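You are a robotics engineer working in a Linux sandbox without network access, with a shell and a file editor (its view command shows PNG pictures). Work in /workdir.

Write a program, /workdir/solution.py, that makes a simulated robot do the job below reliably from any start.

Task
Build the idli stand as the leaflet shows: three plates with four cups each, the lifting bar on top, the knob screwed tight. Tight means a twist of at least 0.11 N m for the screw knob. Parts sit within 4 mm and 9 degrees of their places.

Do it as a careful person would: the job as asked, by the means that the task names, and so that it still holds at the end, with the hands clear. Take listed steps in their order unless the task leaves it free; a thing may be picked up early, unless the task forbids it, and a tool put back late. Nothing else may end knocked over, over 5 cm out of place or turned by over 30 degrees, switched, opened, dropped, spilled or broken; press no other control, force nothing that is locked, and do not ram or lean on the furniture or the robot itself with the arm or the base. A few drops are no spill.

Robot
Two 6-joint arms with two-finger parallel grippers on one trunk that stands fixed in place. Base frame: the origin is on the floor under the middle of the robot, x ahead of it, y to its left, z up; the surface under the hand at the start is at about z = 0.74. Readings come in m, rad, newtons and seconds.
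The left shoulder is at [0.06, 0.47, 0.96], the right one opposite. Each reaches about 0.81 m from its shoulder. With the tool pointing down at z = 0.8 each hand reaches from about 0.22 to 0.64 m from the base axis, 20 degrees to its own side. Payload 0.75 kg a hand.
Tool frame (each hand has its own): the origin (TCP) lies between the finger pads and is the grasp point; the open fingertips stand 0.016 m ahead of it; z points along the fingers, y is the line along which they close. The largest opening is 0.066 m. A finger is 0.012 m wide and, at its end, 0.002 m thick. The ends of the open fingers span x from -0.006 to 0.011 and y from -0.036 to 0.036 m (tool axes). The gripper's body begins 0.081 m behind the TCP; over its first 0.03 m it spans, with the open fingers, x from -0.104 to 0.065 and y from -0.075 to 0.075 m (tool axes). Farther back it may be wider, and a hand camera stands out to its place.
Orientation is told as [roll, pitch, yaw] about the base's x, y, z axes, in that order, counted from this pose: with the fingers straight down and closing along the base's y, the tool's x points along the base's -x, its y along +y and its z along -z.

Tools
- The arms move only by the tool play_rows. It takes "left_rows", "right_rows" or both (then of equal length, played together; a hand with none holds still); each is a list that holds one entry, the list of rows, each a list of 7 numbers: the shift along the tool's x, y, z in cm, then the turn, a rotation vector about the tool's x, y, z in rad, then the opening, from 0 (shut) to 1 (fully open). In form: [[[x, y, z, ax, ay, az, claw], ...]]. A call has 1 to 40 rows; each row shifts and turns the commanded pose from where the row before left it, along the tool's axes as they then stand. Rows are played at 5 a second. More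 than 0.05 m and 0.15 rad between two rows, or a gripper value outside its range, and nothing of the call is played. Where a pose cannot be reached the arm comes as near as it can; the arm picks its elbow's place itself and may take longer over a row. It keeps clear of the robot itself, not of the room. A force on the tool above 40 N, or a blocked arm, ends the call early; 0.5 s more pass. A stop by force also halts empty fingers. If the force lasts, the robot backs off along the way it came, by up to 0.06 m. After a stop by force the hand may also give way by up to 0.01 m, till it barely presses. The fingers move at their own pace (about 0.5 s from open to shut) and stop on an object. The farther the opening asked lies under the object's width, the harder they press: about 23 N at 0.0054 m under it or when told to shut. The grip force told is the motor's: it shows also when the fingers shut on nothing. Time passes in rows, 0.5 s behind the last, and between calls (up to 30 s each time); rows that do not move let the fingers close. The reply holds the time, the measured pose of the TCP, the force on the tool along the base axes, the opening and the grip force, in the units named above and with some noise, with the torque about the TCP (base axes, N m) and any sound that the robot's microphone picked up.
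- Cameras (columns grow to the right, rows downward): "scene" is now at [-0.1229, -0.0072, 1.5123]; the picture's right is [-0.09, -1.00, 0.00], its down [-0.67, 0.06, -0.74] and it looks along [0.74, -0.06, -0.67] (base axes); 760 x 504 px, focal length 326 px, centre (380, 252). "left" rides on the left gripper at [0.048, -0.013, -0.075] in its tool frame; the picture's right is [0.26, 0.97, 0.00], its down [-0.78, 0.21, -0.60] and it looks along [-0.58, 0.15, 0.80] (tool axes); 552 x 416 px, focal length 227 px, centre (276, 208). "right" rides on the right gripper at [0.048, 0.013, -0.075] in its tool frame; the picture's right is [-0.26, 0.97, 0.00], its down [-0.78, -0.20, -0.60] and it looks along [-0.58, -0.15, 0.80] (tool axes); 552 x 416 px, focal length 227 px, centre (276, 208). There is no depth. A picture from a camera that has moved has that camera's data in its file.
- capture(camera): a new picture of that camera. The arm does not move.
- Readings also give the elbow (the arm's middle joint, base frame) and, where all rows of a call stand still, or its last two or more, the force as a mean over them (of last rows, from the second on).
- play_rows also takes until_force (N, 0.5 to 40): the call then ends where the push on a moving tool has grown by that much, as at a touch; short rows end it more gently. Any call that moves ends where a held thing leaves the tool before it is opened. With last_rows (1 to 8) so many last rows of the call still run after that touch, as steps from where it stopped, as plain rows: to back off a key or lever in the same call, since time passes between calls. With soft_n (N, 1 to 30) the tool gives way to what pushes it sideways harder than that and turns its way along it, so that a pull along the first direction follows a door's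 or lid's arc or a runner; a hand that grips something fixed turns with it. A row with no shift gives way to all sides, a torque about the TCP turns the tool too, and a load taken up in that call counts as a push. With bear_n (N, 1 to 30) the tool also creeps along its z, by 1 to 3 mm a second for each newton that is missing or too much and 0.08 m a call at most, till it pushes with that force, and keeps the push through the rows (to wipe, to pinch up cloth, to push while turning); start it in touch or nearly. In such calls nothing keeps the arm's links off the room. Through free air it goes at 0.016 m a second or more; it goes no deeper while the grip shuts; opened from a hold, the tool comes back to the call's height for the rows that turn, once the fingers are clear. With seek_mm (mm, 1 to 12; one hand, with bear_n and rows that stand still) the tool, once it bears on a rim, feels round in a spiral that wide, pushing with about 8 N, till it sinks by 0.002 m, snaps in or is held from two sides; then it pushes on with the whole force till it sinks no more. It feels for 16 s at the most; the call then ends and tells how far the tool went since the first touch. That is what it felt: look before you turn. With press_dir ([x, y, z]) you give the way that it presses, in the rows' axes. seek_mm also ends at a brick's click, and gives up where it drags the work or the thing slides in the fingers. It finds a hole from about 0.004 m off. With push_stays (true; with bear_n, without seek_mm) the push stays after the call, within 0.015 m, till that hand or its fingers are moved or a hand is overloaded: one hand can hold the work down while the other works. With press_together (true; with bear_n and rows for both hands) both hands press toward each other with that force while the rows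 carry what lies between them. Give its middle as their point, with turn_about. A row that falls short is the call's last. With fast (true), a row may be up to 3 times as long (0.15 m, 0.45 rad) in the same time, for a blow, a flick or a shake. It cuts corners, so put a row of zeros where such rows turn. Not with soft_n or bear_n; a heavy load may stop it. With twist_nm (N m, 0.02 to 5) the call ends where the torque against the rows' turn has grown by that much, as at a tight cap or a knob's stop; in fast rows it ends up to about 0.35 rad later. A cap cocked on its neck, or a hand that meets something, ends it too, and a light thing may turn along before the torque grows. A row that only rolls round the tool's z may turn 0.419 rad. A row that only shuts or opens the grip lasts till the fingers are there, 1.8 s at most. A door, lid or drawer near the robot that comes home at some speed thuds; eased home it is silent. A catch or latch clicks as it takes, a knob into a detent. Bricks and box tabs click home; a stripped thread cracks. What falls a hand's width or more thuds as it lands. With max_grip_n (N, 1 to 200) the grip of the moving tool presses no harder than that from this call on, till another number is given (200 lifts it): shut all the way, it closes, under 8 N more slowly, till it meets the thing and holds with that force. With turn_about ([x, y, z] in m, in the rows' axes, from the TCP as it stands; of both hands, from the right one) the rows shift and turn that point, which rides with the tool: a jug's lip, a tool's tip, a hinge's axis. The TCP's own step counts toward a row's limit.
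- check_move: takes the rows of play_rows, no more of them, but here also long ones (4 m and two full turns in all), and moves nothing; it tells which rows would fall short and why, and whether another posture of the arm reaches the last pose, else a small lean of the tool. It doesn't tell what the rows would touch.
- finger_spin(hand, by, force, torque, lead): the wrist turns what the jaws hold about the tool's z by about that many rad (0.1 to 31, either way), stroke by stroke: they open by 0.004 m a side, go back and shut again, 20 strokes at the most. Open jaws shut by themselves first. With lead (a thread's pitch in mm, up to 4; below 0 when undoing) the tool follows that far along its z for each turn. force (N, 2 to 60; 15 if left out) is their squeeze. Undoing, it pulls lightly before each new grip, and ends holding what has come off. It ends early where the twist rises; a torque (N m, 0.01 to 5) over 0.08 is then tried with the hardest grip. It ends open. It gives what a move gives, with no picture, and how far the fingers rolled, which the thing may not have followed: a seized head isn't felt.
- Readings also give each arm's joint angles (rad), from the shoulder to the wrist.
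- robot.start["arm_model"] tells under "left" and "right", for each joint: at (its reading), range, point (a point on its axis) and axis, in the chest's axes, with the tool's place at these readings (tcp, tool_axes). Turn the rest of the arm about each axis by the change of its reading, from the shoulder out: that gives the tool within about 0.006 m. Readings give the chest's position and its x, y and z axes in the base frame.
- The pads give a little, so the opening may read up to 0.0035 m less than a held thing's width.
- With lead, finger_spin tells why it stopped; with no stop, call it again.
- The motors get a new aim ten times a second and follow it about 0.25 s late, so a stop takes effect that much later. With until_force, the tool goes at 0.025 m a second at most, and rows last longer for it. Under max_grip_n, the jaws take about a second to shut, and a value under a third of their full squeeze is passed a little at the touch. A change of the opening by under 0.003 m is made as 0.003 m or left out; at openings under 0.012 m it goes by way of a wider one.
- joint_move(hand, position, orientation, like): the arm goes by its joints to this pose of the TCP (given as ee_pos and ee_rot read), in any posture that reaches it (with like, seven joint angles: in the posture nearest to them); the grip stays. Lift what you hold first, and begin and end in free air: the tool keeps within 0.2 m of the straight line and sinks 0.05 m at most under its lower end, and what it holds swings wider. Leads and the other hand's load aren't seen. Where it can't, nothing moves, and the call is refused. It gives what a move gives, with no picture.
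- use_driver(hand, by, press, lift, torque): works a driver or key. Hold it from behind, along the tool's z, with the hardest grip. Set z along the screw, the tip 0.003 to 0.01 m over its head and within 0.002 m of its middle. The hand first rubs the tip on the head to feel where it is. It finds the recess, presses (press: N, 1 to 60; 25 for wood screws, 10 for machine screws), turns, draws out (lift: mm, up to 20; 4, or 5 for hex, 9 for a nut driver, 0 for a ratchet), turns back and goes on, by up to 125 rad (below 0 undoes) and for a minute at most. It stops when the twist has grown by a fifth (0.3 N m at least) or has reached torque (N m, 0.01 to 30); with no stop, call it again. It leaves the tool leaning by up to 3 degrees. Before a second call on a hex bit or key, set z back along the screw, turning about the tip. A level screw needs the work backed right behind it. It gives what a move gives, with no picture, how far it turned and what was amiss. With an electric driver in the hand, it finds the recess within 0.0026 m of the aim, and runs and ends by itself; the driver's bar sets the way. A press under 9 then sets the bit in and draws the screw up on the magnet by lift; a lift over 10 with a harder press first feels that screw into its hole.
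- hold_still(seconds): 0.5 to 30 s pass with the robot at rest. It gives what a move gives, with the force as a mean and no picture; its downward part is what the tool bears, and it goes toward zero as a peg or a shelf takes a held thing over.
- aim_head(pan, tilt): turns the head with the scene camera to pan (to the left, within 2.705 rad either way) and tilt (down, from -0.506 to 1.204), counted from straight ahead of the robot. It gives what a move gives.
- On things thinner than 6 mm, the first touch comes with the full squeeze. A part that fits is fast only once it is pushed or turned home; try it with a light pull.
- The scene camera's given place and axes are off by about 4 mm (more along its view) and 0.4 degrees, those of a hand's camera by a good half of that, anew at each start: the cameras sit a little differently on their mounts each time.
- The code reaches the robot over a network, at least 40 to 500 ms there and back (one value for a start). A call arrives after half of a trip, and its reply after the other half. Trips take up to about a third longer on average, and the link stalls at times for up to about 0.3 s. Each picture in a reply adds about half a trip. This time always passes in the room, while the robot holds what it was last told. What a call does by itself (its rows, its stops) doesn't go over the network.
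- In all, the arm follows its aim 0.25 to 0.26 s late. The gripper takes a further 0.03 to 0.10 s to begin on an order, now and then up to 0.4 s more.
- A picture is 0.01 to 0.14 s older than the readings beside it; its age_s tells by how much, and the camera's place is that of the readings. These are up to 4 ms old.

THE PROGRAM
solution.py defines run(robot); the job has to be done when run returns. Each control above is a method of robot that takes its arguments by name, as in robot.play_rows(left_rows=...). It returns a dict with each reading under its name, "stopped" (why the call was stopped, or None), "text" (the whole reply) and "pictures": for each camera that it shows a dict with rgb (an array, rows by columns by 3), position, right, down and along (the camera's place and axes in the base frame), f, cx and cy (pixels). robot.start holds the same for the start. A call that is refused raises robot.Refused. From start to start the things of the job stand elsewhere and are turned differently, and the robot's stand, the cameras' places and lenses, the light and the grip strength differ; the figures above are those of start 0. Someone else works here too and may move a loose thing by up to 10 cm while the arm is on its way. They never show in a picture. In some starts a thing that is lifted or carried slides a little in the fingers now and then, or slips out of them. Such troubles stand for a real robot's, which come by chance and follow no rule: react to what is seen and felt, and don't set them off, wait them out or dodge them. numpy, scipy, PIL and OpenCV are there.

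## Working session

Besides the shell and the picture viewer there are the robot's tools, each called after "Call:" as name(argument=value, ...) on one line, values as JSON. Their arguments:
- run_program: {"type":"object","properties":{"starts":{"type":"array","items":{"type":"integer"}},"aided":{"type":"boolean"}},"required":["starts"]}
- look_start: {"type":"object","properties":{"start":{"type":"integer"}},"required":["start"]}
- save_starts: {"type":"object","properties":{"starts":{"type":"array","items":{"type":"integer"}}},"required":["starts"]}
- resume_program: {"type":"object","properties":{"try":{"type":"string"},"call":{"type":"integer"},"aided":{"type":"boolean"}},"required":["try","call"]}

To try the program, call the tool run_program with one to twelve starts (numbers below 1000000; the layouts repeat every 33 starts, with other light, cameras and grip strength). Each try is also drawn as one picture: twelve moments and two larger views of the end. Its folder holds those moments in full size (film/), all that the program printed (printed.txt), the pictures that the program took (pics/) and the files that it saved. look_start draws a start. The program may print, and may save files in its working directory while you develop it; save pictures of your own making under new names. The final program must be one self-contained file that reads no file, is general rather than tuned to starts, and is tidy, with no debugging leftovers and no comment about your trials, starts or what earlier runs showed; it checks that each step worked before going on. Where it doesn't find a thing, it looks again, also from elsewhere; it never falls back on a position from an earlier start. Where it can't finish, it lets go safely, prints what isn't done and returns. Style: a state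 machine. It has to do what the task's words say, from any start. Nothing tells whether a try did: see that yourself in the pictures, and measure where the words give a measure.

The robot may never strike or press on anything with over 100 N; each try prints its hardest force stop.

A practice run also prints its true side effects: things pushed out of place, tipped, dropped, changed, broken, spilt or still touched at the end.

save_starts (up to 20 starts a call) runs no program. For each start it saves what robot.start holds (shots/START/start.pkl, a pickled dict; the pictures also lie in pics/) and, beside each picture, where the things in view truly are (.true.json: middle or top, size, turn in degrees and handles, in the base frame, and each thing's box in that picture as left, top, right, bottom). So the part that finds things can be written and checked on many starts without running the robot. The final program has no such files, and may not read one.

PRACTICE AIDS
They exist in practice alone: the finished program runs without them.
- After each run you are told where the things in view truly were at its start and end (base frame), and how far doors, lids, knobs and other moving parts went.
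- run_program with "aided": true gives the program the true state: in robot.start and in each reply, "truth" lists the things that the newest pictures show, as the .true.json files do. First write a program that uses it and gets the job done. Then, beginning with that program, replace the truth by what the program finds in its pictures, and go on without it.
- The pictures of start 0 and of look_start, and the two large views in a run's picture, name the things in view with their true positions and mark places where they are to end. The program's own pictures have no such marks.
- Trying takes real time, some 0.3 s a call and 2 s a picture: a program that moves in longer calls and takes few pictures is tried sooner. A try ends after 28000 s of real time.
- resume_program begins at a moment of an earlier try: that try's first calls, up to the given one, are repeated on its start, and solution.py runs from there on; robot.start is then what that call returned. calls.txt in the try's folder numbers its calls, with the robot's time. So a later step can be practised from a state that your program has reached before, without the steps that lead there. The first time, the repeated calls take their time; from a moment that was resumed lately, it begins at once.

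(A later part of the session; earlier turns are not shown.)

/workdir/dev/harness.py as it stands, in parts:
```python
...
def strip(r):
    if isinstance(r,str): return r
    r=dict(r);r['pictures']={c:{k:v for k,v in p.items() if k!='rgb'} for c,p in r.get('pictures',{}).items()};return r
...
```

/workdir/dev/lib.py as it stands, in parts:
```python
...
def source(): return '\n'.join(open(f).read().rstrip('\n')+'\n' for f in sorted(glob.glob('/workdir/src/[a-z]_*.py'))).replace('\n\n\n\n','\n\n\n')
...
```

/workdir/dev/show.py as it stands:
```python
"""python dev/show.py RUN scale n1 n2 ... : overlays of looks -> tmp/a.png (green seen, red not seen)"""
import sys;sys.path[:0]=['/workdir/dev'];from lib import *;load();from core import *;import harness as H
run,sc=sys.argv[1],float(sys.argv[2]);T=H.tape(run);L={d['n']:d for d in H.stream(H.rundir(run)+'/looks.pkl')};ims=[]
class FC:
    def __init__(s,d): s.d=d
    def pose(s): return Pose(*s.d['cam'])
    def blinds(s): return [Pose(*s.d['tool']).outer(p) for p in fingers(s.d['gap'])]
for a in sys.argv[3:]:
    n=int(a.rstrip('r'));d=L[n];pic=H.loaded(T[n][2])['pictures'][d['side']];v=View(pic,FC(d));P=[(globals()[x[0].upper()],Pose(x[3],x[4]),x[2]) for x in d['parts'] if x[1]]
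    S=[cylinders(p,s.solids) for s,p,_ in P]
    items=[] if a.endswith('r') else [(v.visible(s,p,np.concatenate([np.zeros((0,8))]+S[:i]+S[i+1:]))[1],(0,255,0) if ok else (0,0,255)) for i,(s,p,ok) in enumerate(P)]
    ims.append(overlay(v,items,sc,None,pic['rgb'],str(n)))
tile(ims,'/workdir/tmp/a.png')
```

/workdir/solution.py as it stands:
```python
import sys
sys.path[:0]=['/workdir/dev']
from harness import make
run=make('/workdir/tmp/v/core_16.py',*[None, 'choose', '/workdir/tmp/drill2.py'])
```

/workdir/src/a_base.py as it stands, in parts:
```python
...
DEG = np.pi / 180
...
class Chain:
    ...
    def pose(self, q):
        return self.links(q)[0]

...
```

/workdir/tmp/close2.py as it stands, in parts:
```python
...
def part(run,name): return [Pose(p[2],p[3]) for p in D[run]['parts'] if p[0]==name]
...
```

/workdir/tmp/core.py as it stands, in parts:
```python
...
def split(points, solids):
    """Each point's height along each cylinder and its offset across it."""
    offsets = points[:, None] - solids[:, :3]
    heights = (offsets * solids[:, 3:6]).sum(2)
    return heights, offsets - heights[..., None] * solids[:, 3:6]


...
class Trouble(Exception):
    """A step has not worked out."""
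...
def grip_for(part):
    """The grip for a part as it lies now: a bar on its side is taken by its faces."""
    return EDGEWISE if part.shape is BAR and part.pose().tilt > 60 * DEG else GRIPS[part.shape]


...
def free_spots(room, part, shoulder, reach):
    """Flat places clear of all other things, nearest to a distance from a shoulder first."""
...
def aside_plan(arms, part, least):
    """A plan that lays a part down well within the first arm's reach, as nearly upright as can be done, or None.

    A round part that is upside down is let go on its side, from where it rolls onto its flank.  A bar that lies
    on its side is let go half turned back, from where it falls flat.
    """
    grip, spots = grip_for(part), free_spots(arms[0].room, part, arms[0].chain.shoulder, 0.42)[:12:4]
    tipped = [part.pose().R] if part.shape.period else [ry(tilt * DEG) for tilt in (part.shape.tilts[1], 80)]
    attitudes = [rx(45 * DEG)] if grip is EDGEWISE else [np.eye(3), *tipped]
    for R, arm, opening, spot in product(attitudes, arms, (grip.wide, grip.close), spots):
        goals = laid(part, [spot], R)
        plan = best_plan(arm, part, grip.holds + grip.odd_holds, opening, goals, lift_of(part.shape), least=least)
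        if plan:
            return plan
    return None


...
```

Call:
run_program(starts=[45,48,49,51,52,54,55,56], aided=true)

```text
start 45: the program ran to its end; ended at 2520 s after 899 calls; force stops 0; side effects: idli knob on the floor; picture: runs/027_start45/film.png
truly, at the start (base frame, m): idli stand middle [0.445, 0.013, 0.841], turned -83.0 degrees; idli plate middle [0.523, 0.376, 0.774], turned -90.0 degrees; idli cup middle [0.317, -0.148, 0.765], turned -90.0 degrees; idli cup middle [0.317, -0.23, 0.765], turned -90.0 degrees; idli cup middle [0.342, -0.312, 0.765], turned 111.0 degrees; idli cup middle [0.447, -0.315, 0.765], turned 99.0 degrees; idli plate middle [0.523, 0.204, 0.774], turned -79.0 degrees; idli cup middle [0.397, -0.23, 0.765], turned -90.0 degrees; idli cup middle [0.319, -0.409, 0.756], turned -19.0 degrees; idli cup middle [0.477, -0.148, 0.765], turned -90.0 degrees; idli cup middle [0.477, -0.23, 0.765], turned -90.0 degrees; idli plate middle [0.351, 0.376, 0.774], turned -68.0 degrees; idli cup middle [0.454, -0.4, 0.756], turned -98.0 degrees; idli cup middle [0.547, -0.193, 0.765], turned 92.0 degrees; idli cup middle [0.662, -0.234, 0.756], turned -70.0 degrees; idli cup middle [0.55, -0.267, 0.765], turned 97.0 degrees
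truly, at the end (base frame, m): idli stand middle [0.327, -0.008, 0.841], turned -124.0 degrees; idli plate middle [0.523, 0.376, 0.774], turned -90.0 degrees; idli cup middle [0.317, -0.148, 0.765], turned -90.0 degrees; idli cup middle [0.341, -0.249, 0.765], turned -92.0 degrees; idli cup middle [0.342, -0.312, 0.765], turned 111.0 degrees; idli cup middle [0.447, -0.315, 0.765], turned 99.0 degrees; idli plate middle [0.523, 0.204, 0.774], turned -79.0 degrees; idli cup middle [0.397, -0.23, 0.765], turned -90.0 degrees; idli cup middle [0.319, -0.409, 0.756], turned -19.0 degrees; idli cup middle [0.478, -0.148, 0.765], turned -93.0 degrees; idli cup middle [0.477, -0.23, 0.765], turned -90.0 degrees; idli plate middle [0.351, 0.376, 0.774], turned -68.0 degrees; idli cup middle [0.454, -0.4, 0.756], turned -98.0 degrees; idli cup middle [0.547, -0.193, 0.765], turned 92.0 degrees; idli cup middle [0.662, -0.234, 0.756], turned -70.0 degrees; idli cup middle [0.55, -0.267, 0.765], turned 97.0 degrees
  drop 86 tilt 29
111 carry: the right arm finds no free way
112 carry: the right arm finds no free way
seated after 79 calls
  drop 174 tilt 45
190 carry: the knob is not held as it was
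seated after 45 calls
  drop 229 tilt 88
seated after 45 calls
  drop 284 tilt 90
898 Not done: step 2 (plate), step 3 (cup), step 4 (plate), step
seated 0 tight False troubles 3 real 2428 cpu 610

start 48: the program ran to its end; ended at 1335 s after 458 calls; force stops 0; side effects: idli knob on the floor; picture: runs/027_start48/film.png
truly, at the start (base frame, m): idli stand middle [0.495, 0.01, 0.841], turned -88.0 degrees; idli plate middle [0.635, 0.374, 0.774], turned -89.0 degrees; idli cup middle [0.39, -0.408, 0.756], turned -63.0 degrees; idli cup middle [0.403, -0.284, 0.765], turned 27.0 degrees; idli cup middle [0.584, -0.396, 0.756], turned -88.0 degrees; idli cup middle [0.497, -0.148, 0.765], turned -90.0 degrees; idli plate middle [0.637, 0.202, 0.774], turned -78.0 degrees; idli cup middle [0.58, -0.295, 0.765], turned -6.0 degrees; idli cup middle [0.497, -0.312, 0.765], turned -90.0 degrees; idli cup middle [0.409, -0.202, 0.765], turned -45.0 degrees; idli cup middle [0.577, -0.23, 0.765], turned -90.0 degrees; idli plate middle [0.467, 0.431, 0.774], turned 90.0 degrees; idli cup middle [0.512, -0.409, 0.756], turned 162.0 degrees; idli cup middle [0.641, -0.126, 0.765], turned 88.0 degrees; idli cup middle [0.724, -0.244, 0.756], turned -163.0 degrees; idli cup middle [0.702, -0.389, 0.756], turned -44.0 degrees
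truly, at the end (base frame, m): idli stand middle [0.4, -0.02, 0.841], turned -124.0 degrees; idli plate middle [0.635, 0.374, 0.774], turned -89.0 degrees; idli cup middle [0.39, -0.408, 0.756], turned -63.0 degrees; idli cup middle [0.403, -0.284, 0.765], turned 27.0 degrees; idli cup middle [0.584, -0.396, 0.756], turned -88.0 degrees; idli cup middle [0.497, -0.148, 0.765], turned -90.0 degrees; idli plate middle [0.637, 0.202, 0.774], turned -78.0 degrees; idli cup middle [0.58, -0.295, 0.765], turned -6.0 degrees; idli cup middle [0.497, -0.312, 0.765], turned -90.0 degrees; idli cup middle [0.409, -0.202, 0.765], turned -45.0 degrees; idli cup middle [0.577, -0.23, 0.765], turned -90.0 degrees; idli plate middle [0.467, 0.431, 0.774], turned 90.0 degrees; idli cup middle [0.512, -0.409, 0.756], turned 162.0 degrees; idli cup middle [0.641, -0.126, 0.765], turned 88.0 degrees; idli cup middle [0.724, -0.244, 0.756], turned -163.0 degrees; idli cup middle [0.702, -0.389, 0.756], turned -44.0 degrees
  drop 77 tilt 84
seated after 27 calls
  drop 113 tilt 95
457 Not done: step 2 (plate), step 3 (cup), step 4 (plate), step
seated 0 tight False troubles 0 real 1254 cpu 271

start 49: the program ran to its end; ended at 731 s after 286 calls; force stops 0; side effects: idli knob on the floor; picture: runs/027_start49/film.png
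truly, at the start (base frame, m): idli stand middle [0.434, 0.019, 0.841], turned -7.0 degrees; idli plate middle [0.514, 0.417, 0.774], turned 25.0 degrees; idli cup middle [0.387, -0.305, 0.765], turned -158.0 degrees; idli cup middle [0.317, -0.23, 0.765], turned -90.0 degrees; idli cup middle [0.317, -0.312, 0.765], turned -90.0 degrees; idli cup middle [0.397, -0.148, 0.765], turned -90.0 degrees; idli plate middle [0.523, 0.204, 0.774], turned -79.0 degrees; idli cup middle [0.379, -0.212, 0.765], turned -90.0 degrees; idli cup middle [0.278, -0.4, 0.756], turned -101.0 degrees; idli cup middle [0.48, -0.201, 0.765], turned -70.0 degrees; idli cup middle [0.374, -0.409, 0.756], turned 36.0 degrees; idli plate middle [0.317, 0.432, 0.774], turned -178.0 degrees; idli cup middle [0.471, -0.346, 0.765], turned 129.0 degrees; idli cup middle [0.601, -0.039, 0.756], turned -78.0 degrees; idli cup middle [0.624, -0.229, 0.761], turned -84.0 degrees; idli cup middle [0.573, -0.348, 0.765], turned -123.0 degrees
truly, at the end (base frame, m): idli stand middle [0.331, -0.007, 0.841], turned -24.0 degrees; idli plate middle [0.514, 0.417, 0.774], turned 25.0 degrees; idli cup middle [0.387, -0.305, 0.765], turned -158.0 degrees; idli cup middle [0.317, -0.23, 0.765], turned -90.0 degrees; idli cup middle [0.317, -0.312, 0.765], turned -90.0 degrees; idli cup middle [0.397, -0.148, 0.765], turned -90.0 degrees; idli plate middle [0.523, 0.204, 0.774], turned -79.0 degrees; idli cup middle [0.379, -0.212, 0.765], turned -90.0 degrees; idli cup middle [0.278, -0.4, 0.756], turned -101.0 degrees; idli cup middle [0.48, -0.201, 0.765], turned -70.0 degrees; idli cup middle [0.374, -0.409, 0.756], turned 36.0 degrees; idli plate middle [0.317, 0.432, 0.774], turned -178.0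 degrees; idli cup middle [0.471, -0.346, 0.765], turned 129.0 degrees; idli cup middle [0.601, -0.039, 0.756], turned -78.0 degrees; idli cup middle [0.624, -0.229, 0.761], turned -84.0 degrees; idli cup middle [0.573, -0.348, 0.765], turned -123.0 degrees
  drop 115 tilt 85
132 fetch: the left arm was stopped on its way
285 Not done: step 2 (plate), step 3 (cup), step 4 (plate), step
seated 0 tight False troubles 1 real 797 cpu 187

start 51: the program ran to its end; ended at 938 s after 335 calls; force stops 0; side effects: none; picture: runs/027_start51/film.png
truly, at the start (base frame, m): idli stand middle [0.501, 0.008, 0.841], turned -90.0 degrees; idli plate middle [0.678, 0.436, 0.774], turned -28.0 degrees; idli cup middle [0.417, -0.148, 0.765], turned -90.0 degrees; idli cup middle [0.409, -0.266, 0.765], turned -1.0 degrees; idli cup middle [0.373, -0.37, 0.76], turned -136.0 degrees; idli cup middle [0.515, -0.154, 0.765], turned 104.0 degrees; idli plate middle [0.623, 0.204, 0.774], turned -79.0 degrees; idli cup middle [0.481, -0.227, 0.765], turned 107.0 degrees; idli cup middle [0.497, -0.312, 0.765], turned -90.0 degrees; idli cup middle [0.564, -0.241, 0.765], turned 180.0 degrees; idli cup middle [0.497, -0.402, 0.756], turned -176.0 degrees; idli plate middle [0.417, 0.44, 0.774], turned -91.0 degrees; idli cup middle [0.605, -0.397, 0.756], turned 103.0 degrees; idli cup middle [0.69, -0.113, 0.765], turned -90.0 degrees; idli cup middle [0.642, -0.226, 0.765], turned 113.0 degrees; idli cup middle [0.68, -0.305, 0.765], turned -79.0 degrees
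truly, at the end (base frame, m): idli stand middle [0.377, -0.012, 0.841], turned -123.0 degrees; idli plate middle [0.678, 0.436, 0.774], turned -28.0 degrees; idli cup middle [0.417, -0.148, 0.765], turned -90.0 degrees; idli cup middle [0.409, -0.266, 0.765], turned -1.0 degrees; idli cup middle [0.373, -0.37, 0.76], turned -136.0 degrees; idli cup middle [0.515, -0.154, 0.765], turned 104.0 degrees; idli plate middle [0.623, 0.204, 0.774], turned -79.0 degrees; idli cup middle [0.481, -0.227, 0.765], turned 107.0 degrees; idli cup middle [0.497, -0.312, 0.765], turned -90.0 degrees; idli cup middle [0.564, -0.241, 0.765], turned 180.0 degrees; idli cup middle [0.497, -0.402, 0.756], turned -176.0 degrees; idli plate middle [0.417, 0.44, 0.774], turned -92.0 degrees; idli cup middle [0.605, -0.397, 0.756], turned 103.0 degrees; idli cup middle [0.69, -0.113, 0.765], turned -90.0 degrees; idli cup middle [0.642, -0.226, 0.765], turned 113.0 degrees; idli cup middle [0.68, -0.305, 0.765], turned -79.0 degrees
  drop 107 tilt 28
seated after 33 calls
  drop 150 tilt 36
seated after 47 calls
  drop 207 tilt 78
seated after 30 calls
  drop 248 tilt 31
302 thread: the knob is not held as it was
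seated after 87 calls
END drill done
seated 1 tight False troubles 1 real 893 cpu 96

start 52: the program ran to its end; ended at 876 s after 352 calls; force stops 0; side effects: none; picture: runs/027_start52/film.png
truly, at the start (base frame, m): idli stand middle [0.469, 0.016, 0.841], turned -85.0 degrees; idli plate middle [0.573, 0.376, 0.774], turned -90.0 degrees; idli cup middle [0.367, -0.148, 0.765], turned -90.0 degrees; idli cup middle [0.546, -0.301, 0.765], turned -134.0 degrees; idli cup middle [0.367, -0.312, 0.765], turned -90.0 degrees; idli cup middle [0.447, -0.148, 0.765], turned -90.0 degrees; idli plate middle [0.573, 0.204, 0.774], turned -79.0 degrees; idli cup middle [0.447, -0.23, 0.765], turned -90.0 degrees; idli cup middle [0.52, -0.395, 0.756], turned -83.0 degrees; idli cup middle [0.519, -0.215, 0.765], turned 31.0 degrees; idli cup middle [0.387, -0.404, 0.756], turned 54.0 degrees; idli plate middle [0.401, 0.376, 0.774], turned -68.0 degrees; idli cup middle [0.456, -0.303, 0.765], turned -52.0 degrees; idli cup middle [0.635, -0.049, 0.756], turned -99.0 degrees; idli cup middle [0.607, -0.23, 0.765], turned -90.0 degrees; idli cup middle [0.7, -0.252, 0.756], turned -38.0 degrees
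truly, at the end (base frame, m): idli stand middle [0.347, -0.008, 0.841], turned -121.0 degrees; idli plate middle [0.573, 0.376, 0.774], turned -90.0 degrees; idli cup middle [0.369, -0.157, 0.765], turned -94.0 degrees; idli cup middle [0.546, -0.301, 0.765], turned -134.0 degrees; idli cup middle [0.367, -0.312, 0.765], turned -90.0 degrees; idli cup middle [0.447, -0.148, 0.765], turned -90.0 degrees; idli plate middle [0.573, 0.204, 0.774], turned -79.0 degrees; idli cup middle [0.447, -0.23, 0.765], turned -90.0 degrees; idli cup middle [0.52, -0.395, 0.756], turned -83.0 degrees; idli cup middle [0.519, -0.215, 0.765], turned 31.0 degrees; idli cup middle [0.387, -0.404, 0.756], turned 54.0 degrees; idli plate middle [0.401, 0.376, 0.774], turned -68.0 degrees; idli cup middle [0.456, -0.303, 0.765], turned -52.0 degrees; idli cup middle [0.635, -0.049, 0.756], turned -99.0 degrees; idli cup middle [0.607, -0.23, 0.765], turned -90.0 degrees; idli cup middle [0.7, -0.252, 0.756], turned -38.0 degrees
  drop 86 tilt 92
seated after 25 calls
  drop 121 tilt 43
seated after 81 calls
  drop 213 tilt 89
seated after 46 calls
  drop 268 tilt 92
324 fetch: the left arm was stopped on its way
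seated after 84 calls
END drill done
seated 1 tight False troubles 1 real 885 cpu 122

start 54: the program ran to its end; ended at 660 s after 279 calls; force stops 0; side effects: none; picture: runs/027_start54/film.png
truly, at the start (base frame, m): idli stand middle [0.429, -0.046, 0.841], turned 117.0 degrees; idli plate middle [0.657, 0.354, 0.774], turned 94.0 degrees; idli cup middle [0.367, -0.198, 0.765], turned -90.0 degrees; idli cup middle [0.328, -0.281, 0.765], turned 7.0 degrees; idli cup middle [0.367, -0.362, 0.765], turned -90.0 degrees; idli cup middle [0.447, -0.198, 0.765], turned -90.0 degrees; idli plate middle [0.6, 0.149, 0.774], turned -175.0 degrees; idli cup middle [0.441, -0.272, 0.765], turned -51.0 degrees; idli cup middle [0.502, -0.442, 0.756], turned -100.0 degrees; idli cup middle [0.527, -0.198, 0.765], turned -90.0 degrees; idli cup middle [0.389, -0.45, 0.756], turned -21.0 degrees; idli plate middle [0.401, 0.326, 0.774], turned -68.0 degrees; idli cup middle [0.487, -0.357, 0.765], turned 106.0 degrees; idli cup middle [0.66, -0.142, 0.756], turned -101.0 degrees; idli cup middle [0.687, -0.282, 0.756], turned 61.0 degrees; idli cup middle [0.743, -0.369, 0.756], turned -162.0 degrees
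truly, at the end (base frame, m): idli stand middle [0.38, -0.05, 0.841], turned 141.0 degrees; idli plate middle [0.658, 0.355, 0.773], turned 94.0 degrees; idli cup middle [0.367, -0.198, 0.765], turned -90.0 degrees; idli cup middle [0.328, -0.281, 0.765], turned 7.0 degrees; idli cup middle [0.367, -0.362, 0.765], turned -90.0 degrees; idli cup middle [0.447, -0.198, 0.765], turned -90.0 degrees; idli plate middle [0.6, 0.149, 0.774], turned -175.0 degrees; idli cup middle [0.441, -0.272, 0.765], turned -51.0 degrees; idli cup middle [0.502, -0.442, 0.756], turned -100.0 degrees; idli cup middle [0.527, -0.198, 0.765], turned -90.0 degrees; idli cup middle [0.389, -0.45, 0.756], turned -21.0 degrees; idli plate middle [0.401, 0.326, 0.774], turned -68.0 degrees; idli cup middle [0.487, -0.357, 0.765], turned 106.0 degrees; idli cup middle [0.66, -0.142, 0.756], turned -101.0 degrees; idli cup middle [0.687, -0.282, 0.756], turned 61.0 degrees; idli cup middle [0.743, -0.369, 0.756], turned -162.0 degrees
  drop 90 tilt 85
91 carry: the knob is not held as it was
93 carry: the left arm was stopped on its way
seated after 32 calls
  drop 132 tilt 93
seated after 27 calls
  drop 169 tilt 44
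seated after 45 calls
  drop 224 tilt 72
seated after 55 calls
END drill done
seated 1 tight False troubles 2 real 679 cpu 92

start 55: the program ran to its end; ended at 770 s after 331 calls; force stops 0; side effects: none; picture: runs/027_start55/film.png
truly, at the start (base frame, m): idli stand middle [0.44, -0.048, 0.841], turned -73.0 degrees; idli plate middle [0.591, 0.386, 0.774], turned -125.0 degrees; idli cup middle [0.303, -0.243, 0.765], turned -33.0 degrees; idli cup middle [0.364, -0.456, 0.756], turned 17.0 degrees; idli cup middle [0.29, -0.323, 0.765], turned -162.0 degrees; idli cup middle [0.387, -0.219, 0.765], turned 172.0 degrees; idli plate middle [0.53, 0.154, 0.774], turned -79.0 degrees; idli cup middle [0.487, -0.455, 0.756], turned -150.0 degrees; idli cup middle [0.409, -0.317, 0.765], turned -170.0 degrees; idli cup middle [0.477, -0.198, 0.765], turned -90.0 degrees; idli cup middle [0.487, -0.349, 0.765], turned -86.0 degrees; idli plate middle [0.371, 0.398, 0.774], turned -175.0 degrees; idli cup middle [0.279, -0.449, 0.756], turned 68.0 degrees; idli cup middle [0.591, -0.073, 0.756], turned -129.0 degrees; idli cup middle [0.557, -0.28, 0.765], turned -90.0 degrees; idli cup middle [0.588, -0.397, 0.765], turned 146.0 degrees
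truly, at the end (base frame, m): idli stand middle [0.35, -0.049, 0.841], turned -38.0 degrees; idli plate middle [0.591, 0.386, 0.774], turned -125.0 degrees; idli cup middle [0.303, -0.243, 0.765], turned -33.0 degrees; idli cup middle [0.364, -0.456, 0.756], turned 17.0 degrees; idli cup middle [0.29, -0.323, 0.765], turned -162.0 degrees; idli cup middle [0.387, -0.219, 0.765], turned 172.0 degrees; idli plate middle [0.53, 0.154, 0.774], turned -79.0 degrees; idli cup middle [0.487, -0.455, 0.756], turned -150.0 degrees; idli cup middle [0.409, -0.317, 0.765], turned -170.0 degrees; idli cup middle [0.477, -0.198, 0.765], turned -90.0 degrees; idli cup middle [0.487, -0.349, 0.765], turned -86.0 degrees; idli plate middle [0.371, 0.398, 0.774], turned -175.0 degrees; idli cup middle [0.279, -0.449, 0.756], turned 68.0 degrees; idli cup middle [0.591, -0.073, 0.756], turned -129.0 degrees; idli cup middle [0.557, -0.28, 0.765], turned -90.0 degrees; idli cup middle [0.588, -0.397, 0.765], turned 146.0 degrees
  drop 88 tilt 91
seated after 27 calls
  drop 125 tilt 73
seated after 53 calls
  drop 188 tilt 92
seated after 26 calls
  drop 224 tilt 55
302 thread: the knob is not held as it was
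seated after 107 calls
END drill done
seated 1 tight False troubles 1 real 808 cpu 83

start 56: the program ran to its end; ended at 2362 s after 950 calls; force stops 0; side effects: none; picture: runs/027_start56/film.png
truly, at the start (base frame, m): idli stand middle [0.485, -0.052, 0.841], turned 6.0 degrees; idli plate middle [0.623, 0.326, 0.774], turned -90.0 degrees; idli cup middle [0.411, -0.19, 0.765], turned -92.0 degrees; idli cup middle [0.409, -0.272, 0.765], turned -92.0 degrees; idli cup middle [0.407, -0.354, 0.765], turned -92.0 degrees; idli cup middle [0.489, -0.267, 0.765], turned -166.0 degrees; idli plate middle [0.623, 0.154, 0.774], turned -79.0 degrees; idli cup middle [0.392, -0.455, 0.756], turned 41.0 degrees; idli cup middle [0.533, -0.444, 0.756], turned 65.0 degrees; idli cup middle [0.571, -0.195, 0.765], turned -92.0 degrees; idli cup middle [0.569, -0.277, 0.765], turned -92.0 degrees; idli plate middle [0.451, 0.326, 0.774], turned -68.0 degrees; idli cup middle [0.513, -0.357, 0.765], turned 86.0 degrees; idli cup middle [0.67, -0.172, 0.765], turned -30.0 degrees; idli cup middle [0.681, -0.261, 0.765], turned 116.0 degrees; idli cup middle [0.674, -0.362, 0.765], turned 52.0 degrees
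truly, at the end (base frame, m): idli stand middle [0.393, -0.045, 0.841], turned 48.0 degrees; idli plate middle [0.623, 0.326, 0.774], turned -90.0 degrees; idli cup middle [0.411, -0.19, 0.765], turned -92.0 degrees; idli cup middle [0.409, -0.272, 0.765], turned -92.0 degrees; idli cup middle [0.407, -0.354, 0.765], turned -92.0 degrees; idli cup middle [0.489, -0.266, 0.765], turned -166.0 degrees; idli plate middle [0.623, 0.154, 0.774], turned -79.0 degrees; idli cup middle [0.392, -0.455, 0.756], turned 41.0 degrees; idli cup middle [0.533, -0.444, 0.756], turned 65.0 degrees; idli cup middle [0.539, 0.04, 0.756], turned -95.0 degrees; idli cup middle [0.569, -0.277, 0.765], turned -92.0 degrees; idli plate middle [0.451, 0.326, 0.774], turned -68.0 degrees; idli cup middle [0.513, -0.357, 0.765], turned 86.0 degrees; idli cup middle [0.565, -0.038, 0.756], turned -26.0 degrees; idli cup middle [0.681, -0.261, 0.765], turned 116.0 degrees; idli cup middle [0.674, -0.362, 0.765], turned 52.0 degrees
  drop 79 tilt 42
seated after 26 calls
  drop 115 tilt 39
seated after 54 calls
  drop 178 tilt 93
209 carry: the right arm finds no free way
210 carry: the right arm finds no free way
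267 carry: the right arm finds no free way
268 carry: the right arm finds no free way
END watchdog
seated 0 tight False troubles 4 real 2186 cpu 401
```

```bash
cd /workdir && cat > tmp/kd.py <<'E'
import sys,re,glob
for f in sorted(glob.glob(f'runs/{sys.argv[1]}*/log.txt')):
    o=[];srch=0
    for l in open(f):
        w=l.split()
        if 'search ->' in l: srch+=1;continue
        if srch and ('choose -> fetch' in l or 'size_up ->' in l): o.append(f's{srch}');srch=0
        if 'choose -> fetch' in l and 'S0' not in l: o.append('\n   '+w[0]+' '+w[7]+' '+l[l.index('['):l.index(']')+1]+' t'+' '.join(l.split('tilt')[1].split()[k] for k in(0,1,3,7)))
        if 'size_up ->' in l: o.append('SZ')
        if 'fetch -> carry' in l: o.append('G'+l.split('gap')[1].split()[0])
        if 'RAISED' in l: o.append('!'+w[2]+':'+l.split("Trouble(")[-1][:28].strip())
        if 'thread ->' in l: o.append('thr')
        if 'verify ->' in l: o.append('OK')
    print(f[5:16],' '.join(o)[:int(sys.argv[2])])
E
python tmp/kd.py 027_start5[1256] 1500
```

```text
027_start51 SZ SZ SZ 
   95 K5 [0.401 0.244 0.748] t0 left 30 16 G31.3 s1 SZ 
   118 K5 [0.567 0.323 0.748] t1 left 30 16 G31.3 thr OK 
   140 K5 [ 0.39  -0.022  0.932] t0 left 30 16 G30.8 s1 SZ 
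   161 K5 [0.52  0.333 0.766] t90 left 65 None G31.3 SZ 
   182 K5 [0.436 0.314 0.755] t49 left 30 16 G31.1 thr OK 
   197 K5 [ 0.388 -0.019  0.933] t0 left 30 16 G30.9 s1 SZ 
   220 K5 [0.547 0.37  0.765] t89 left 40 16 G31.3 thr OK 
   237 K5 [ 0.385 -0.017  0.933] t0 left 30 16 G30.4 s1 SZ 
   259 K5 [0.54  0.382 0.765] t90 left 40 16 G31.3 !thread:'the knob is not held as it SZ 
   317 K5 [0.418 0.184 0.748] t1 left 30 16 G31.3 thr OK
027_start52 SZ SZ 
   76 K5 [0.324 0.211 0.748] t1 left 30 16 G31.0 s1 SZ 
   97 K5 [0.325 0.211 0.748] t0 left 30 16 G31.0 thr OK 
   111 K5 [ 0.347 -0.017  0.933] t0 left 30 16 G30.8 s1 SZ 
   133 K5 [0.469 0.088 0.756] t88 left 50 16 G31.2 thr OK 
   202 K5 [ 0.347 -0.016  0.933] t0 left 30 16 G31.2 s1 SZ 
   224 K5 [0.468 0.095 0.755] t91 left 95 None G30.6 SZ 
   243 K5 [0.357 0.17  0.755] t51 left 30 16 G31.2 thr OK 
   259 K5 [ 0.349 -0.008  0.932] t0 left 30 16 G31.2 s1 SZ 
   286 K5 [ 0.343 -0.101  0.765] t89 left 110 None G30.8 SZ s1 SZ 
   317 K5 [0.36  0.169 0.755] t49 left 30 16 !fetch:'the left arm was stopped on s1 SZ 
   336 K5 [0.355 0.167 0.755] t50 left 30 16 G30.8 thr OK
027_start55 SZ SZ 
   77 K5 [0.297 0.269 0.748] t0 left 30 16 G30.7 s1 SZ 
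   99 K5 [0.349 0.241 0.748] t0 left 30 16 G30.6 thr OK 
   115 K5 [ 0.356 -0.053  0.933] t0 left 30 16 G30.6 s1 SZ 
   136 K5 [0.501 0.289 0.765] t89 left 50 16 G30.7 thr OK 
   178 K5 [ 0.356 -0.053  0.934] t0 left 30 16 G31.4 s1 SZ 
   199 K5 [0.472 0.292 0.765] t92 left 40 16 G30.6 thr OK 
   214 K5 [ 0.355 -0.05   0.933] t0 left 30 16 G30.6 s1 SZ 
   235 K5 [0.397 0.257 0.764] t89 left 50 16 G30.6 !thread:'the knob is not held as it SZ 
   316 K5 [0.468 0.306 0.748] t0 left 30 16 G30.6 thr OK
027_start56 SZ SZ 
   69 K5 [0.384 0.145 0.748] t1 left 30 16 G31.1 s1 SZ 
   90 K5 [0.386 0.146 0.748] t0 left 30 16 G31.1 thr OK 
   105 K5 [ 0.396 -0.053  0.933] t0 left 30 16 G30.7 s1 SZ SZ 
   132 K5 [ 0.476 -0.111  0.746] t51 right 45 None G30.3 SZ 
   153 K5 [0.532 0.028 0.739] t0 left 30 16 G31.4 thr OK 
   169 K5 [ 0.394 -0.051  0.932] t0 left 30 16 G31.4 s6 SZ 
   202 K5 [ 0.567 -0.126  0.757] t89 right 123 None G31.1 !carry:'the right arm finds no free !carry:'the right arm finds no free SZ 
   224 C11 [ 0.57  -0.201  0.75 ] t1 right 40 None G48.1 SZ 
   243 C16 [ 0.67 -0.18  0.75] t1 right 40 None G48.1 SZ 
   261 K5 [ 0.581 -0.132  0.747] t53 right 50 None G31.1 !carry:'the right arm finds no free !carry:'the right arm finds no free SZ 
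   281 K5 [ 0.523 -0.108  0.746] t53 right 20 None G31.4 SZ 
   299 K5 [ 0.531 -0.118  0.739] t1 right 30 None G31.1 SZ 
   317 K5 [ 0.534 -0.122  0.739] t0 right 30 None G31.4 SZ 
   335 K5 [ 0.532 -0.12   0.739] t1 right 30 None G31.4 SZ 
   353 K5 [ 0.529 -0.122  0.739] t1 right 30 None G31.4 SZ 
   371 K5 [ 0.532 -0.121  0.739] t1 right 30 None G31.4 SZ 
   389 K5 [ 0.533 -0.118  0.739] t0 right 30 None G31.1 SZ 
   407 K5 [ 0.533 -0.122  0.739] t1 right 30 None G31.1 SZ 
   425 K5 [ 0.534 -0.119  0.739] t1 right 30 None G31.1 SZ 
   443 K5 [ 0.529 -0.122  0.739] t0 right 30 None G31.1 SZ 
   461 K5 [ 0.534 -0.122  0.739] t0 right 30 None G31.1 SZ 
   479 K5 [ 0.531 -0.121  0.739] t0 right 30 None G31.1 SZ 
   497 K5 [ 0.535 -0.118  0.739
```

```bash
cd /workdir && awk '$1>=317 && $1<=353' runs/027_start56/log.txt | cut -c1-150; python dev/show.py 027_start56 1 319 326 330 
```

```text
 317    809    look r C7:77/1.5 C16:67 C11:59/1.4 C13:52 K5:75 C10:54
 317    809 size_up -> choose cpu 3.3 
 317    809 choose -> fetch cpu 1.2 K5 at [ 0.534 -0.122  0.739] tilt 0 right lean 30 worth 4.1 seat None
 318    819       move r 0.035 miss [-0.8 -0.5 -0.4] [-0.2  0.1  0.1] F [-6.5 -3.8  1.3]
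 319    819    look r S0:72/2.9 C16:65 K5:71/2.3 c11?:46/1.2
 320    823       move r 0.008 miss [ 0.1 -1.9  0.3] [0.  0.1 0.2] F [-5.6 -3.3  1.7]
 322    827       move r 0.012 miss [-2.   2.  -1.2] [0.  0.3 0.3] F [-1.2  0.  -3.2]
 322    827 fetch -> carry cpu 0.5 gap 31.4 F [-1.2  0.  -3.2]
 323    827    look r S0:75/2.4 P2:55 K5:60/1.2 C11:51/1.9
 324    829       move r 0.022 miss [ 1.5 -0.3  1.3] [ 0.2 -0.4 -0.4] F [ 7.8  3.9 -3.4]
 325    829    look r S0:78/2.7 P2:65 K5:73 c11?:43
 325    829 carry -> set_down cpu 1.0 gap 31.4 F [ 7.8  3.9 -3.4]
 326    832       move r 0.007 miss [ 0.2 -1.5  0.3] [-0.3 -0.  -0.3] F [-5.9 -3.2  1.3]
 326    832 set_down -> let_go cpu 0.0 
 328    836       move r 0.008 miss [ 1.3 -0.6  1.2] [-0.1 -0.3 -0.2] F [ 6.4  4.1 -2.5]
 329    836    look r S0:62/1.7 C16:65 K5:72/1.5 c11?:43
 329    836 let_go -> choose cpu 0.3 
 329    836 choose -> size_up cpu 0.0 
 330    839       move r 0.035 miss [0.8 0.  0.3] [ 0.1 -0.3  0.2] F [ 6.4  4.2 -1.6]
 331    839    look r S0:74 C16:72 K5:69/1.8
 332    843       move r 0.035 miss [0.3 0.2 1.4] [-0.1 -0.2 -0.2] F [-4.5 -1.7  2. ]
 333    843    look r S0:74/2.2 C6:73 C16:62 K5:74 c11?:33/2.8
 334    850       move r 0.035 miss [-0.4 -0.3  0.5] [-0.   0.2  0.5] F [ 3.4  3.2 -1.5]
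 335    850    look r C7:76/1.7 C16:71 C11:63/1.3 C13:52 K5:75 c10?:46
 335    850 size_up -> choose cpu 3.4 
 335    850 choose -> fetch cpu 1.1 K5 at [ 0.532 -0.12   0.739] tilt 1 right lean 30 worth 4.1 seat None
 336    859       move r 0.035 miss [-1.4 -0.4 -0. ] [-0.1  0.3 -0.2] F [-6.1 -1.8  1.1]
 337    859    look r S0:62/1.9 b4?:39/1.2 C16:68 K5:72/1.7 c11?:45
 338    863       move r 0.008 miss [-0.2 -1.1  0.6] [-0.3 -0.3 -0.3] F [-6.4 -4.3  1.5]
 340    867       move r 0.012 miss [1.1 0.6 1.5] [-0.  -0.2 -0.4] F [-1.1 -0.4 -3.3]
 340    867 fetch -> carry cpu 0.6 gap 31.4 F [-1.1 -0.4 -3.3]
 341    867    look r S0:79/2.4 P2:58 K5:63/1.2 c11?:45
 342    869       move r 0.022 miss [-1.  -0.5  1. ] [0.  0.2 0.1] F [ 4.   3.  -2.6]
 343    869    look r S0:73/2.1 P2:57 K5:60 c11?:43
 343    869 carry -> set_down cpu 0.8 gap 31.4 F [ 4.   3.  -2.6]
 344    872       move r 0.007 miss [-2.9 -1.3 -2.5] [-0.2  0.8 -0.1] F [-5.8 -2.9  2.4]
 344    872 set_down -> let_go cpu 0.0 
 346    876       move r 0.008 miss [-0.7  0.  -1.1] [ 0.1  0.4 -0. ] F [ 6.1  3.4 -1.4]
 347    876    look r S0:62/2.2 b4?:37 c16?:50 K5:72/3.0 c11?:40
 347    876 let_go -> choose cpu 0.5 
 347    876 choose -> size_up cpu 0.0 
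 348    879       move r 0.035 miss [-1.6 -1.6 -0.4] [-0.2  0.4  0.3] F [ 3.7  1.6 -1.8]
 349    879    look r S0:78/4.3 C16:75 K5:70
 350    883       move r 0.035 miss [ 0.2  1.7 -0.2] [ 0.2  0.  -0.5] F [-8.2 -2.5  1.1]
 351    883    look r S0:76/1.3 C6:75/1.4 C16:61 K5:74 c11?:25
 352    890       move r 0.035 miss [-0.2 -1.2 -0.1] [-0.5 -0.1  0.3] F [ 6.5  5.2 -1.4]
 353    890    look r C7:69/2.0 C16:71 C11:66 c13?:49/2.0 K5:72 C10:52/1.4
 353    890 size_up -> choose cpu 3.6 
 353    890 choose -> fetch cpu 1.2 K5 at [ 0.529 -0.122  0.739] tilt 1 right lean 30 worth 4.1 seat NoneTraceback (most recent call last):
  File "/workdir/dev/show.py", line 9, in <module>
    n=int(a.rstrip('r'));d=L[n];pic=H.loaded(T[n][2])['pictures'][d['side']];v=View(pic,FC(d));P=[(globals()[x[0].upper()],Pose(x[3],x[4]),x[2]) for x in d['parts'] if x[1]]
                           ~^^^
KeyError: 326
```

```bash
cd /workdir && cat > tmp/e2.py <<'E'
import sys;sys.path[:0]=['/workdir/dev'];from ed import *
sub('g','''    grip, spots = grip_for(part), free_spots(arms[0].room, part, arms[0].chain.shoulder, 0.42)[:12:4]
''','''    grip, spots = grip_for(part), free_spots(arms[0].room, part, arms[0].chain.shoulder, 0.42)
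    spots = [spot for spot in spots if part.pose().tilt > 8 * DEG or np.linalg.norm(spot - part.pose().p) > 0.04][:12:4]
''')
E
python tmp/e2.py; cat > dev/build.py <<'E'
"""writes the self-contained solution.py and lists names used only once"""
import sys,re,collections,ast;sys.path[:0]=['/workdir/dev'];import lib
s=lib.source();open('/workdir/solution.py','w').write(s);t=ast.parse(s)
c=collections.Counter(re.findall(r'[A-Za-z_]\w*',s));D=set()
for n in ast.walk(t):
    if isinstance(n,(ast.FunctionDef,ast.ClassDef)): D.add(n.name)
    if isinstance(n,ast.Name) and isinstance(n.ctx,ast.Store): D.add(n.id)
    if isinstance(n,ast.Attribute) and isinstance(n.ctx,ast.Store): D.add(n.attr)
    if isinstance(n,ast.arg): D.add(n.arg)
    if isinstance(n,ast.alias): D.add(n.asname or n.name)
print('once:',[d for d in D if c[d]<2],'lines',s.count('\n'),'longest',max(map(len,s.split('\n'))),'over 130:',sum(len(l)>130 for l in s.split('\n')))
E
python dev/build.py; sed -n 110,192p src/a_base.py
```

```text
once: ['__add__', '__matmul__', '__sub__', '__post_init__'] lines 2152 longest 144 over 130: 10
    """Matrix that restates a twist about origin as a twist about point."""
    matrix = np.eye(6)
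    matrix[:3, 3:] = -skew(point - origin)
    return matrix


def both(R):
    return np.kron(np.eye(2), R)


# ---------------------------------------------------------------- kinematics

DOWN = np.diag([-1., 1., -1.])
UPPER_ARM, FOREARM, HAND = np.array([0.05955, 0, 0.3]), 0.3, 0.2


def tool_axes(heading, lean):
    """Axes of a tool that closes level and whose fingers lean from straight down toward a heading."""
    return rz(heading) @ ry(-lean) @ DOWN


class Chain:
    """The joints of one arm."""

    def __init__(self, side):
        self.sign = 1 if side == 'right' else -1
        self.shoulder = np.array([0.06, -0.47 * self.sign, 0.96])

    def links(self, q):
        """The tool's pose, a point on each joint's axis, and those axes."""
        s = self.sign
        upper = rz(s * q[0]) @ ry(q[1])
        lower = upper @ ry(q[2])
        rolled = lower @ rz(s * q[3])
        tool = rolled @ ry(q[4]) @ rz(s * q[5])
        elbow = self.shoulder + upper @ UPPER_ARM
        wrist = elbow + FOREARM * lower[:, 2]
        points = np.array([self.shoulder, self.shoulder, elbow, wrist, wrist, wrist])
        axes = np.array([s * UP, upper[:, 1], upper[:, 1], s * lower[:, 2], rolled[:, 1], s * tool[:, 2]])
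        return Pose(wrist + HAND * tool[:, 2], tool), points, axes

    def pose(self, q):
        return self.links(q)[0]

    def jacobian(self, q):
        tool, points, axes = self.links(q)
        return np.r_[np.cross(axes, tool.p - points).T, axes.T]

    def torques(self, q, load):
        """The torques that the links' weight and a load (kg) in the hand put on the joints."""
        tool, points, axes = self.links(q)
        centres = np.array([(points[0] + points[2]) / 2, (points[2] + points[3]) / 2,
                            points[3] + 0.09 * tool.axis, tool.p])
        borne = np.array([1.0, 0.9, 0.9, load]) * (np.array([1, 2, 5, 5]) >= np.arange(6)[:, None])
        moments = borne @ centres - borne.sum(1)[:, None] * points
        return 9.81 * (axes[:, 1] * moments[:, 0] - axes[:, 0] * moments[:, 1])

    def solve(self, pose):
        """The joint angles that give this pose with the elbow up and the wrist not flipped, or None."""
        s, length = self.sign, np.linalg.norm(UPPER_ARM)
        w = pose.p - HAND * pose.axis - self.shoulder
        cosine = (w @ w - length ** 2 - FOREARM ** 2) / (2 * length * FOREARM)
        if abs(cosine) > 1:
            return None
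        bend, crank = np.arccos(cosine), np.arctan2(UPPER_ARM[0], UPPER_ARM[2])
        shoulder = (np.arctan2(np.hypot(w[0], w[1]), w[2]) - crank
                    - np.arctan2(FOREARM * np.sin(bend), length + FOREARM * cosine))
        M = (rz(bearing(w)) @ ry(shoulder + bend + crank)).T @ pose.R
        return np.array([s * bearing(w), shoulder, bend + crank, s * np.arctan2(M[1, 2], M[0, 2]),
                         np.arccos(np.clip(M[2, 2], -1, 1)), s * np.arctan2(M[2, 1], -M[2, 0])])


# A finger as three convex pieces (mm, tool axes, y counted outward from the half opening).
FINGER = [MM * np.array(piece) for piece in (
    [[x, y, 16] for x in (-1.5, 7.5) for y in (0, 2)] + [[19.5, y, -37] for y in (3, 22)]
    + [[x, y, -61] for x in (-27, 19) for y in (7, 26)],
    [[17 + 10 * np.cos(a), y, -50.5 + 10 * np.sin(a)] for a in np.arange(8) * np.pi / 4 for y in (6, 26)],
    [[x, y, z] for x in (-27, 19) for y in (7, 26) for z in (-61, -81)])]


def fingers(gap):
    return [(piece + [0, gap / 2, 0]) * [1, side, 1] for piece in FINGER for side in (1, -1)]
```

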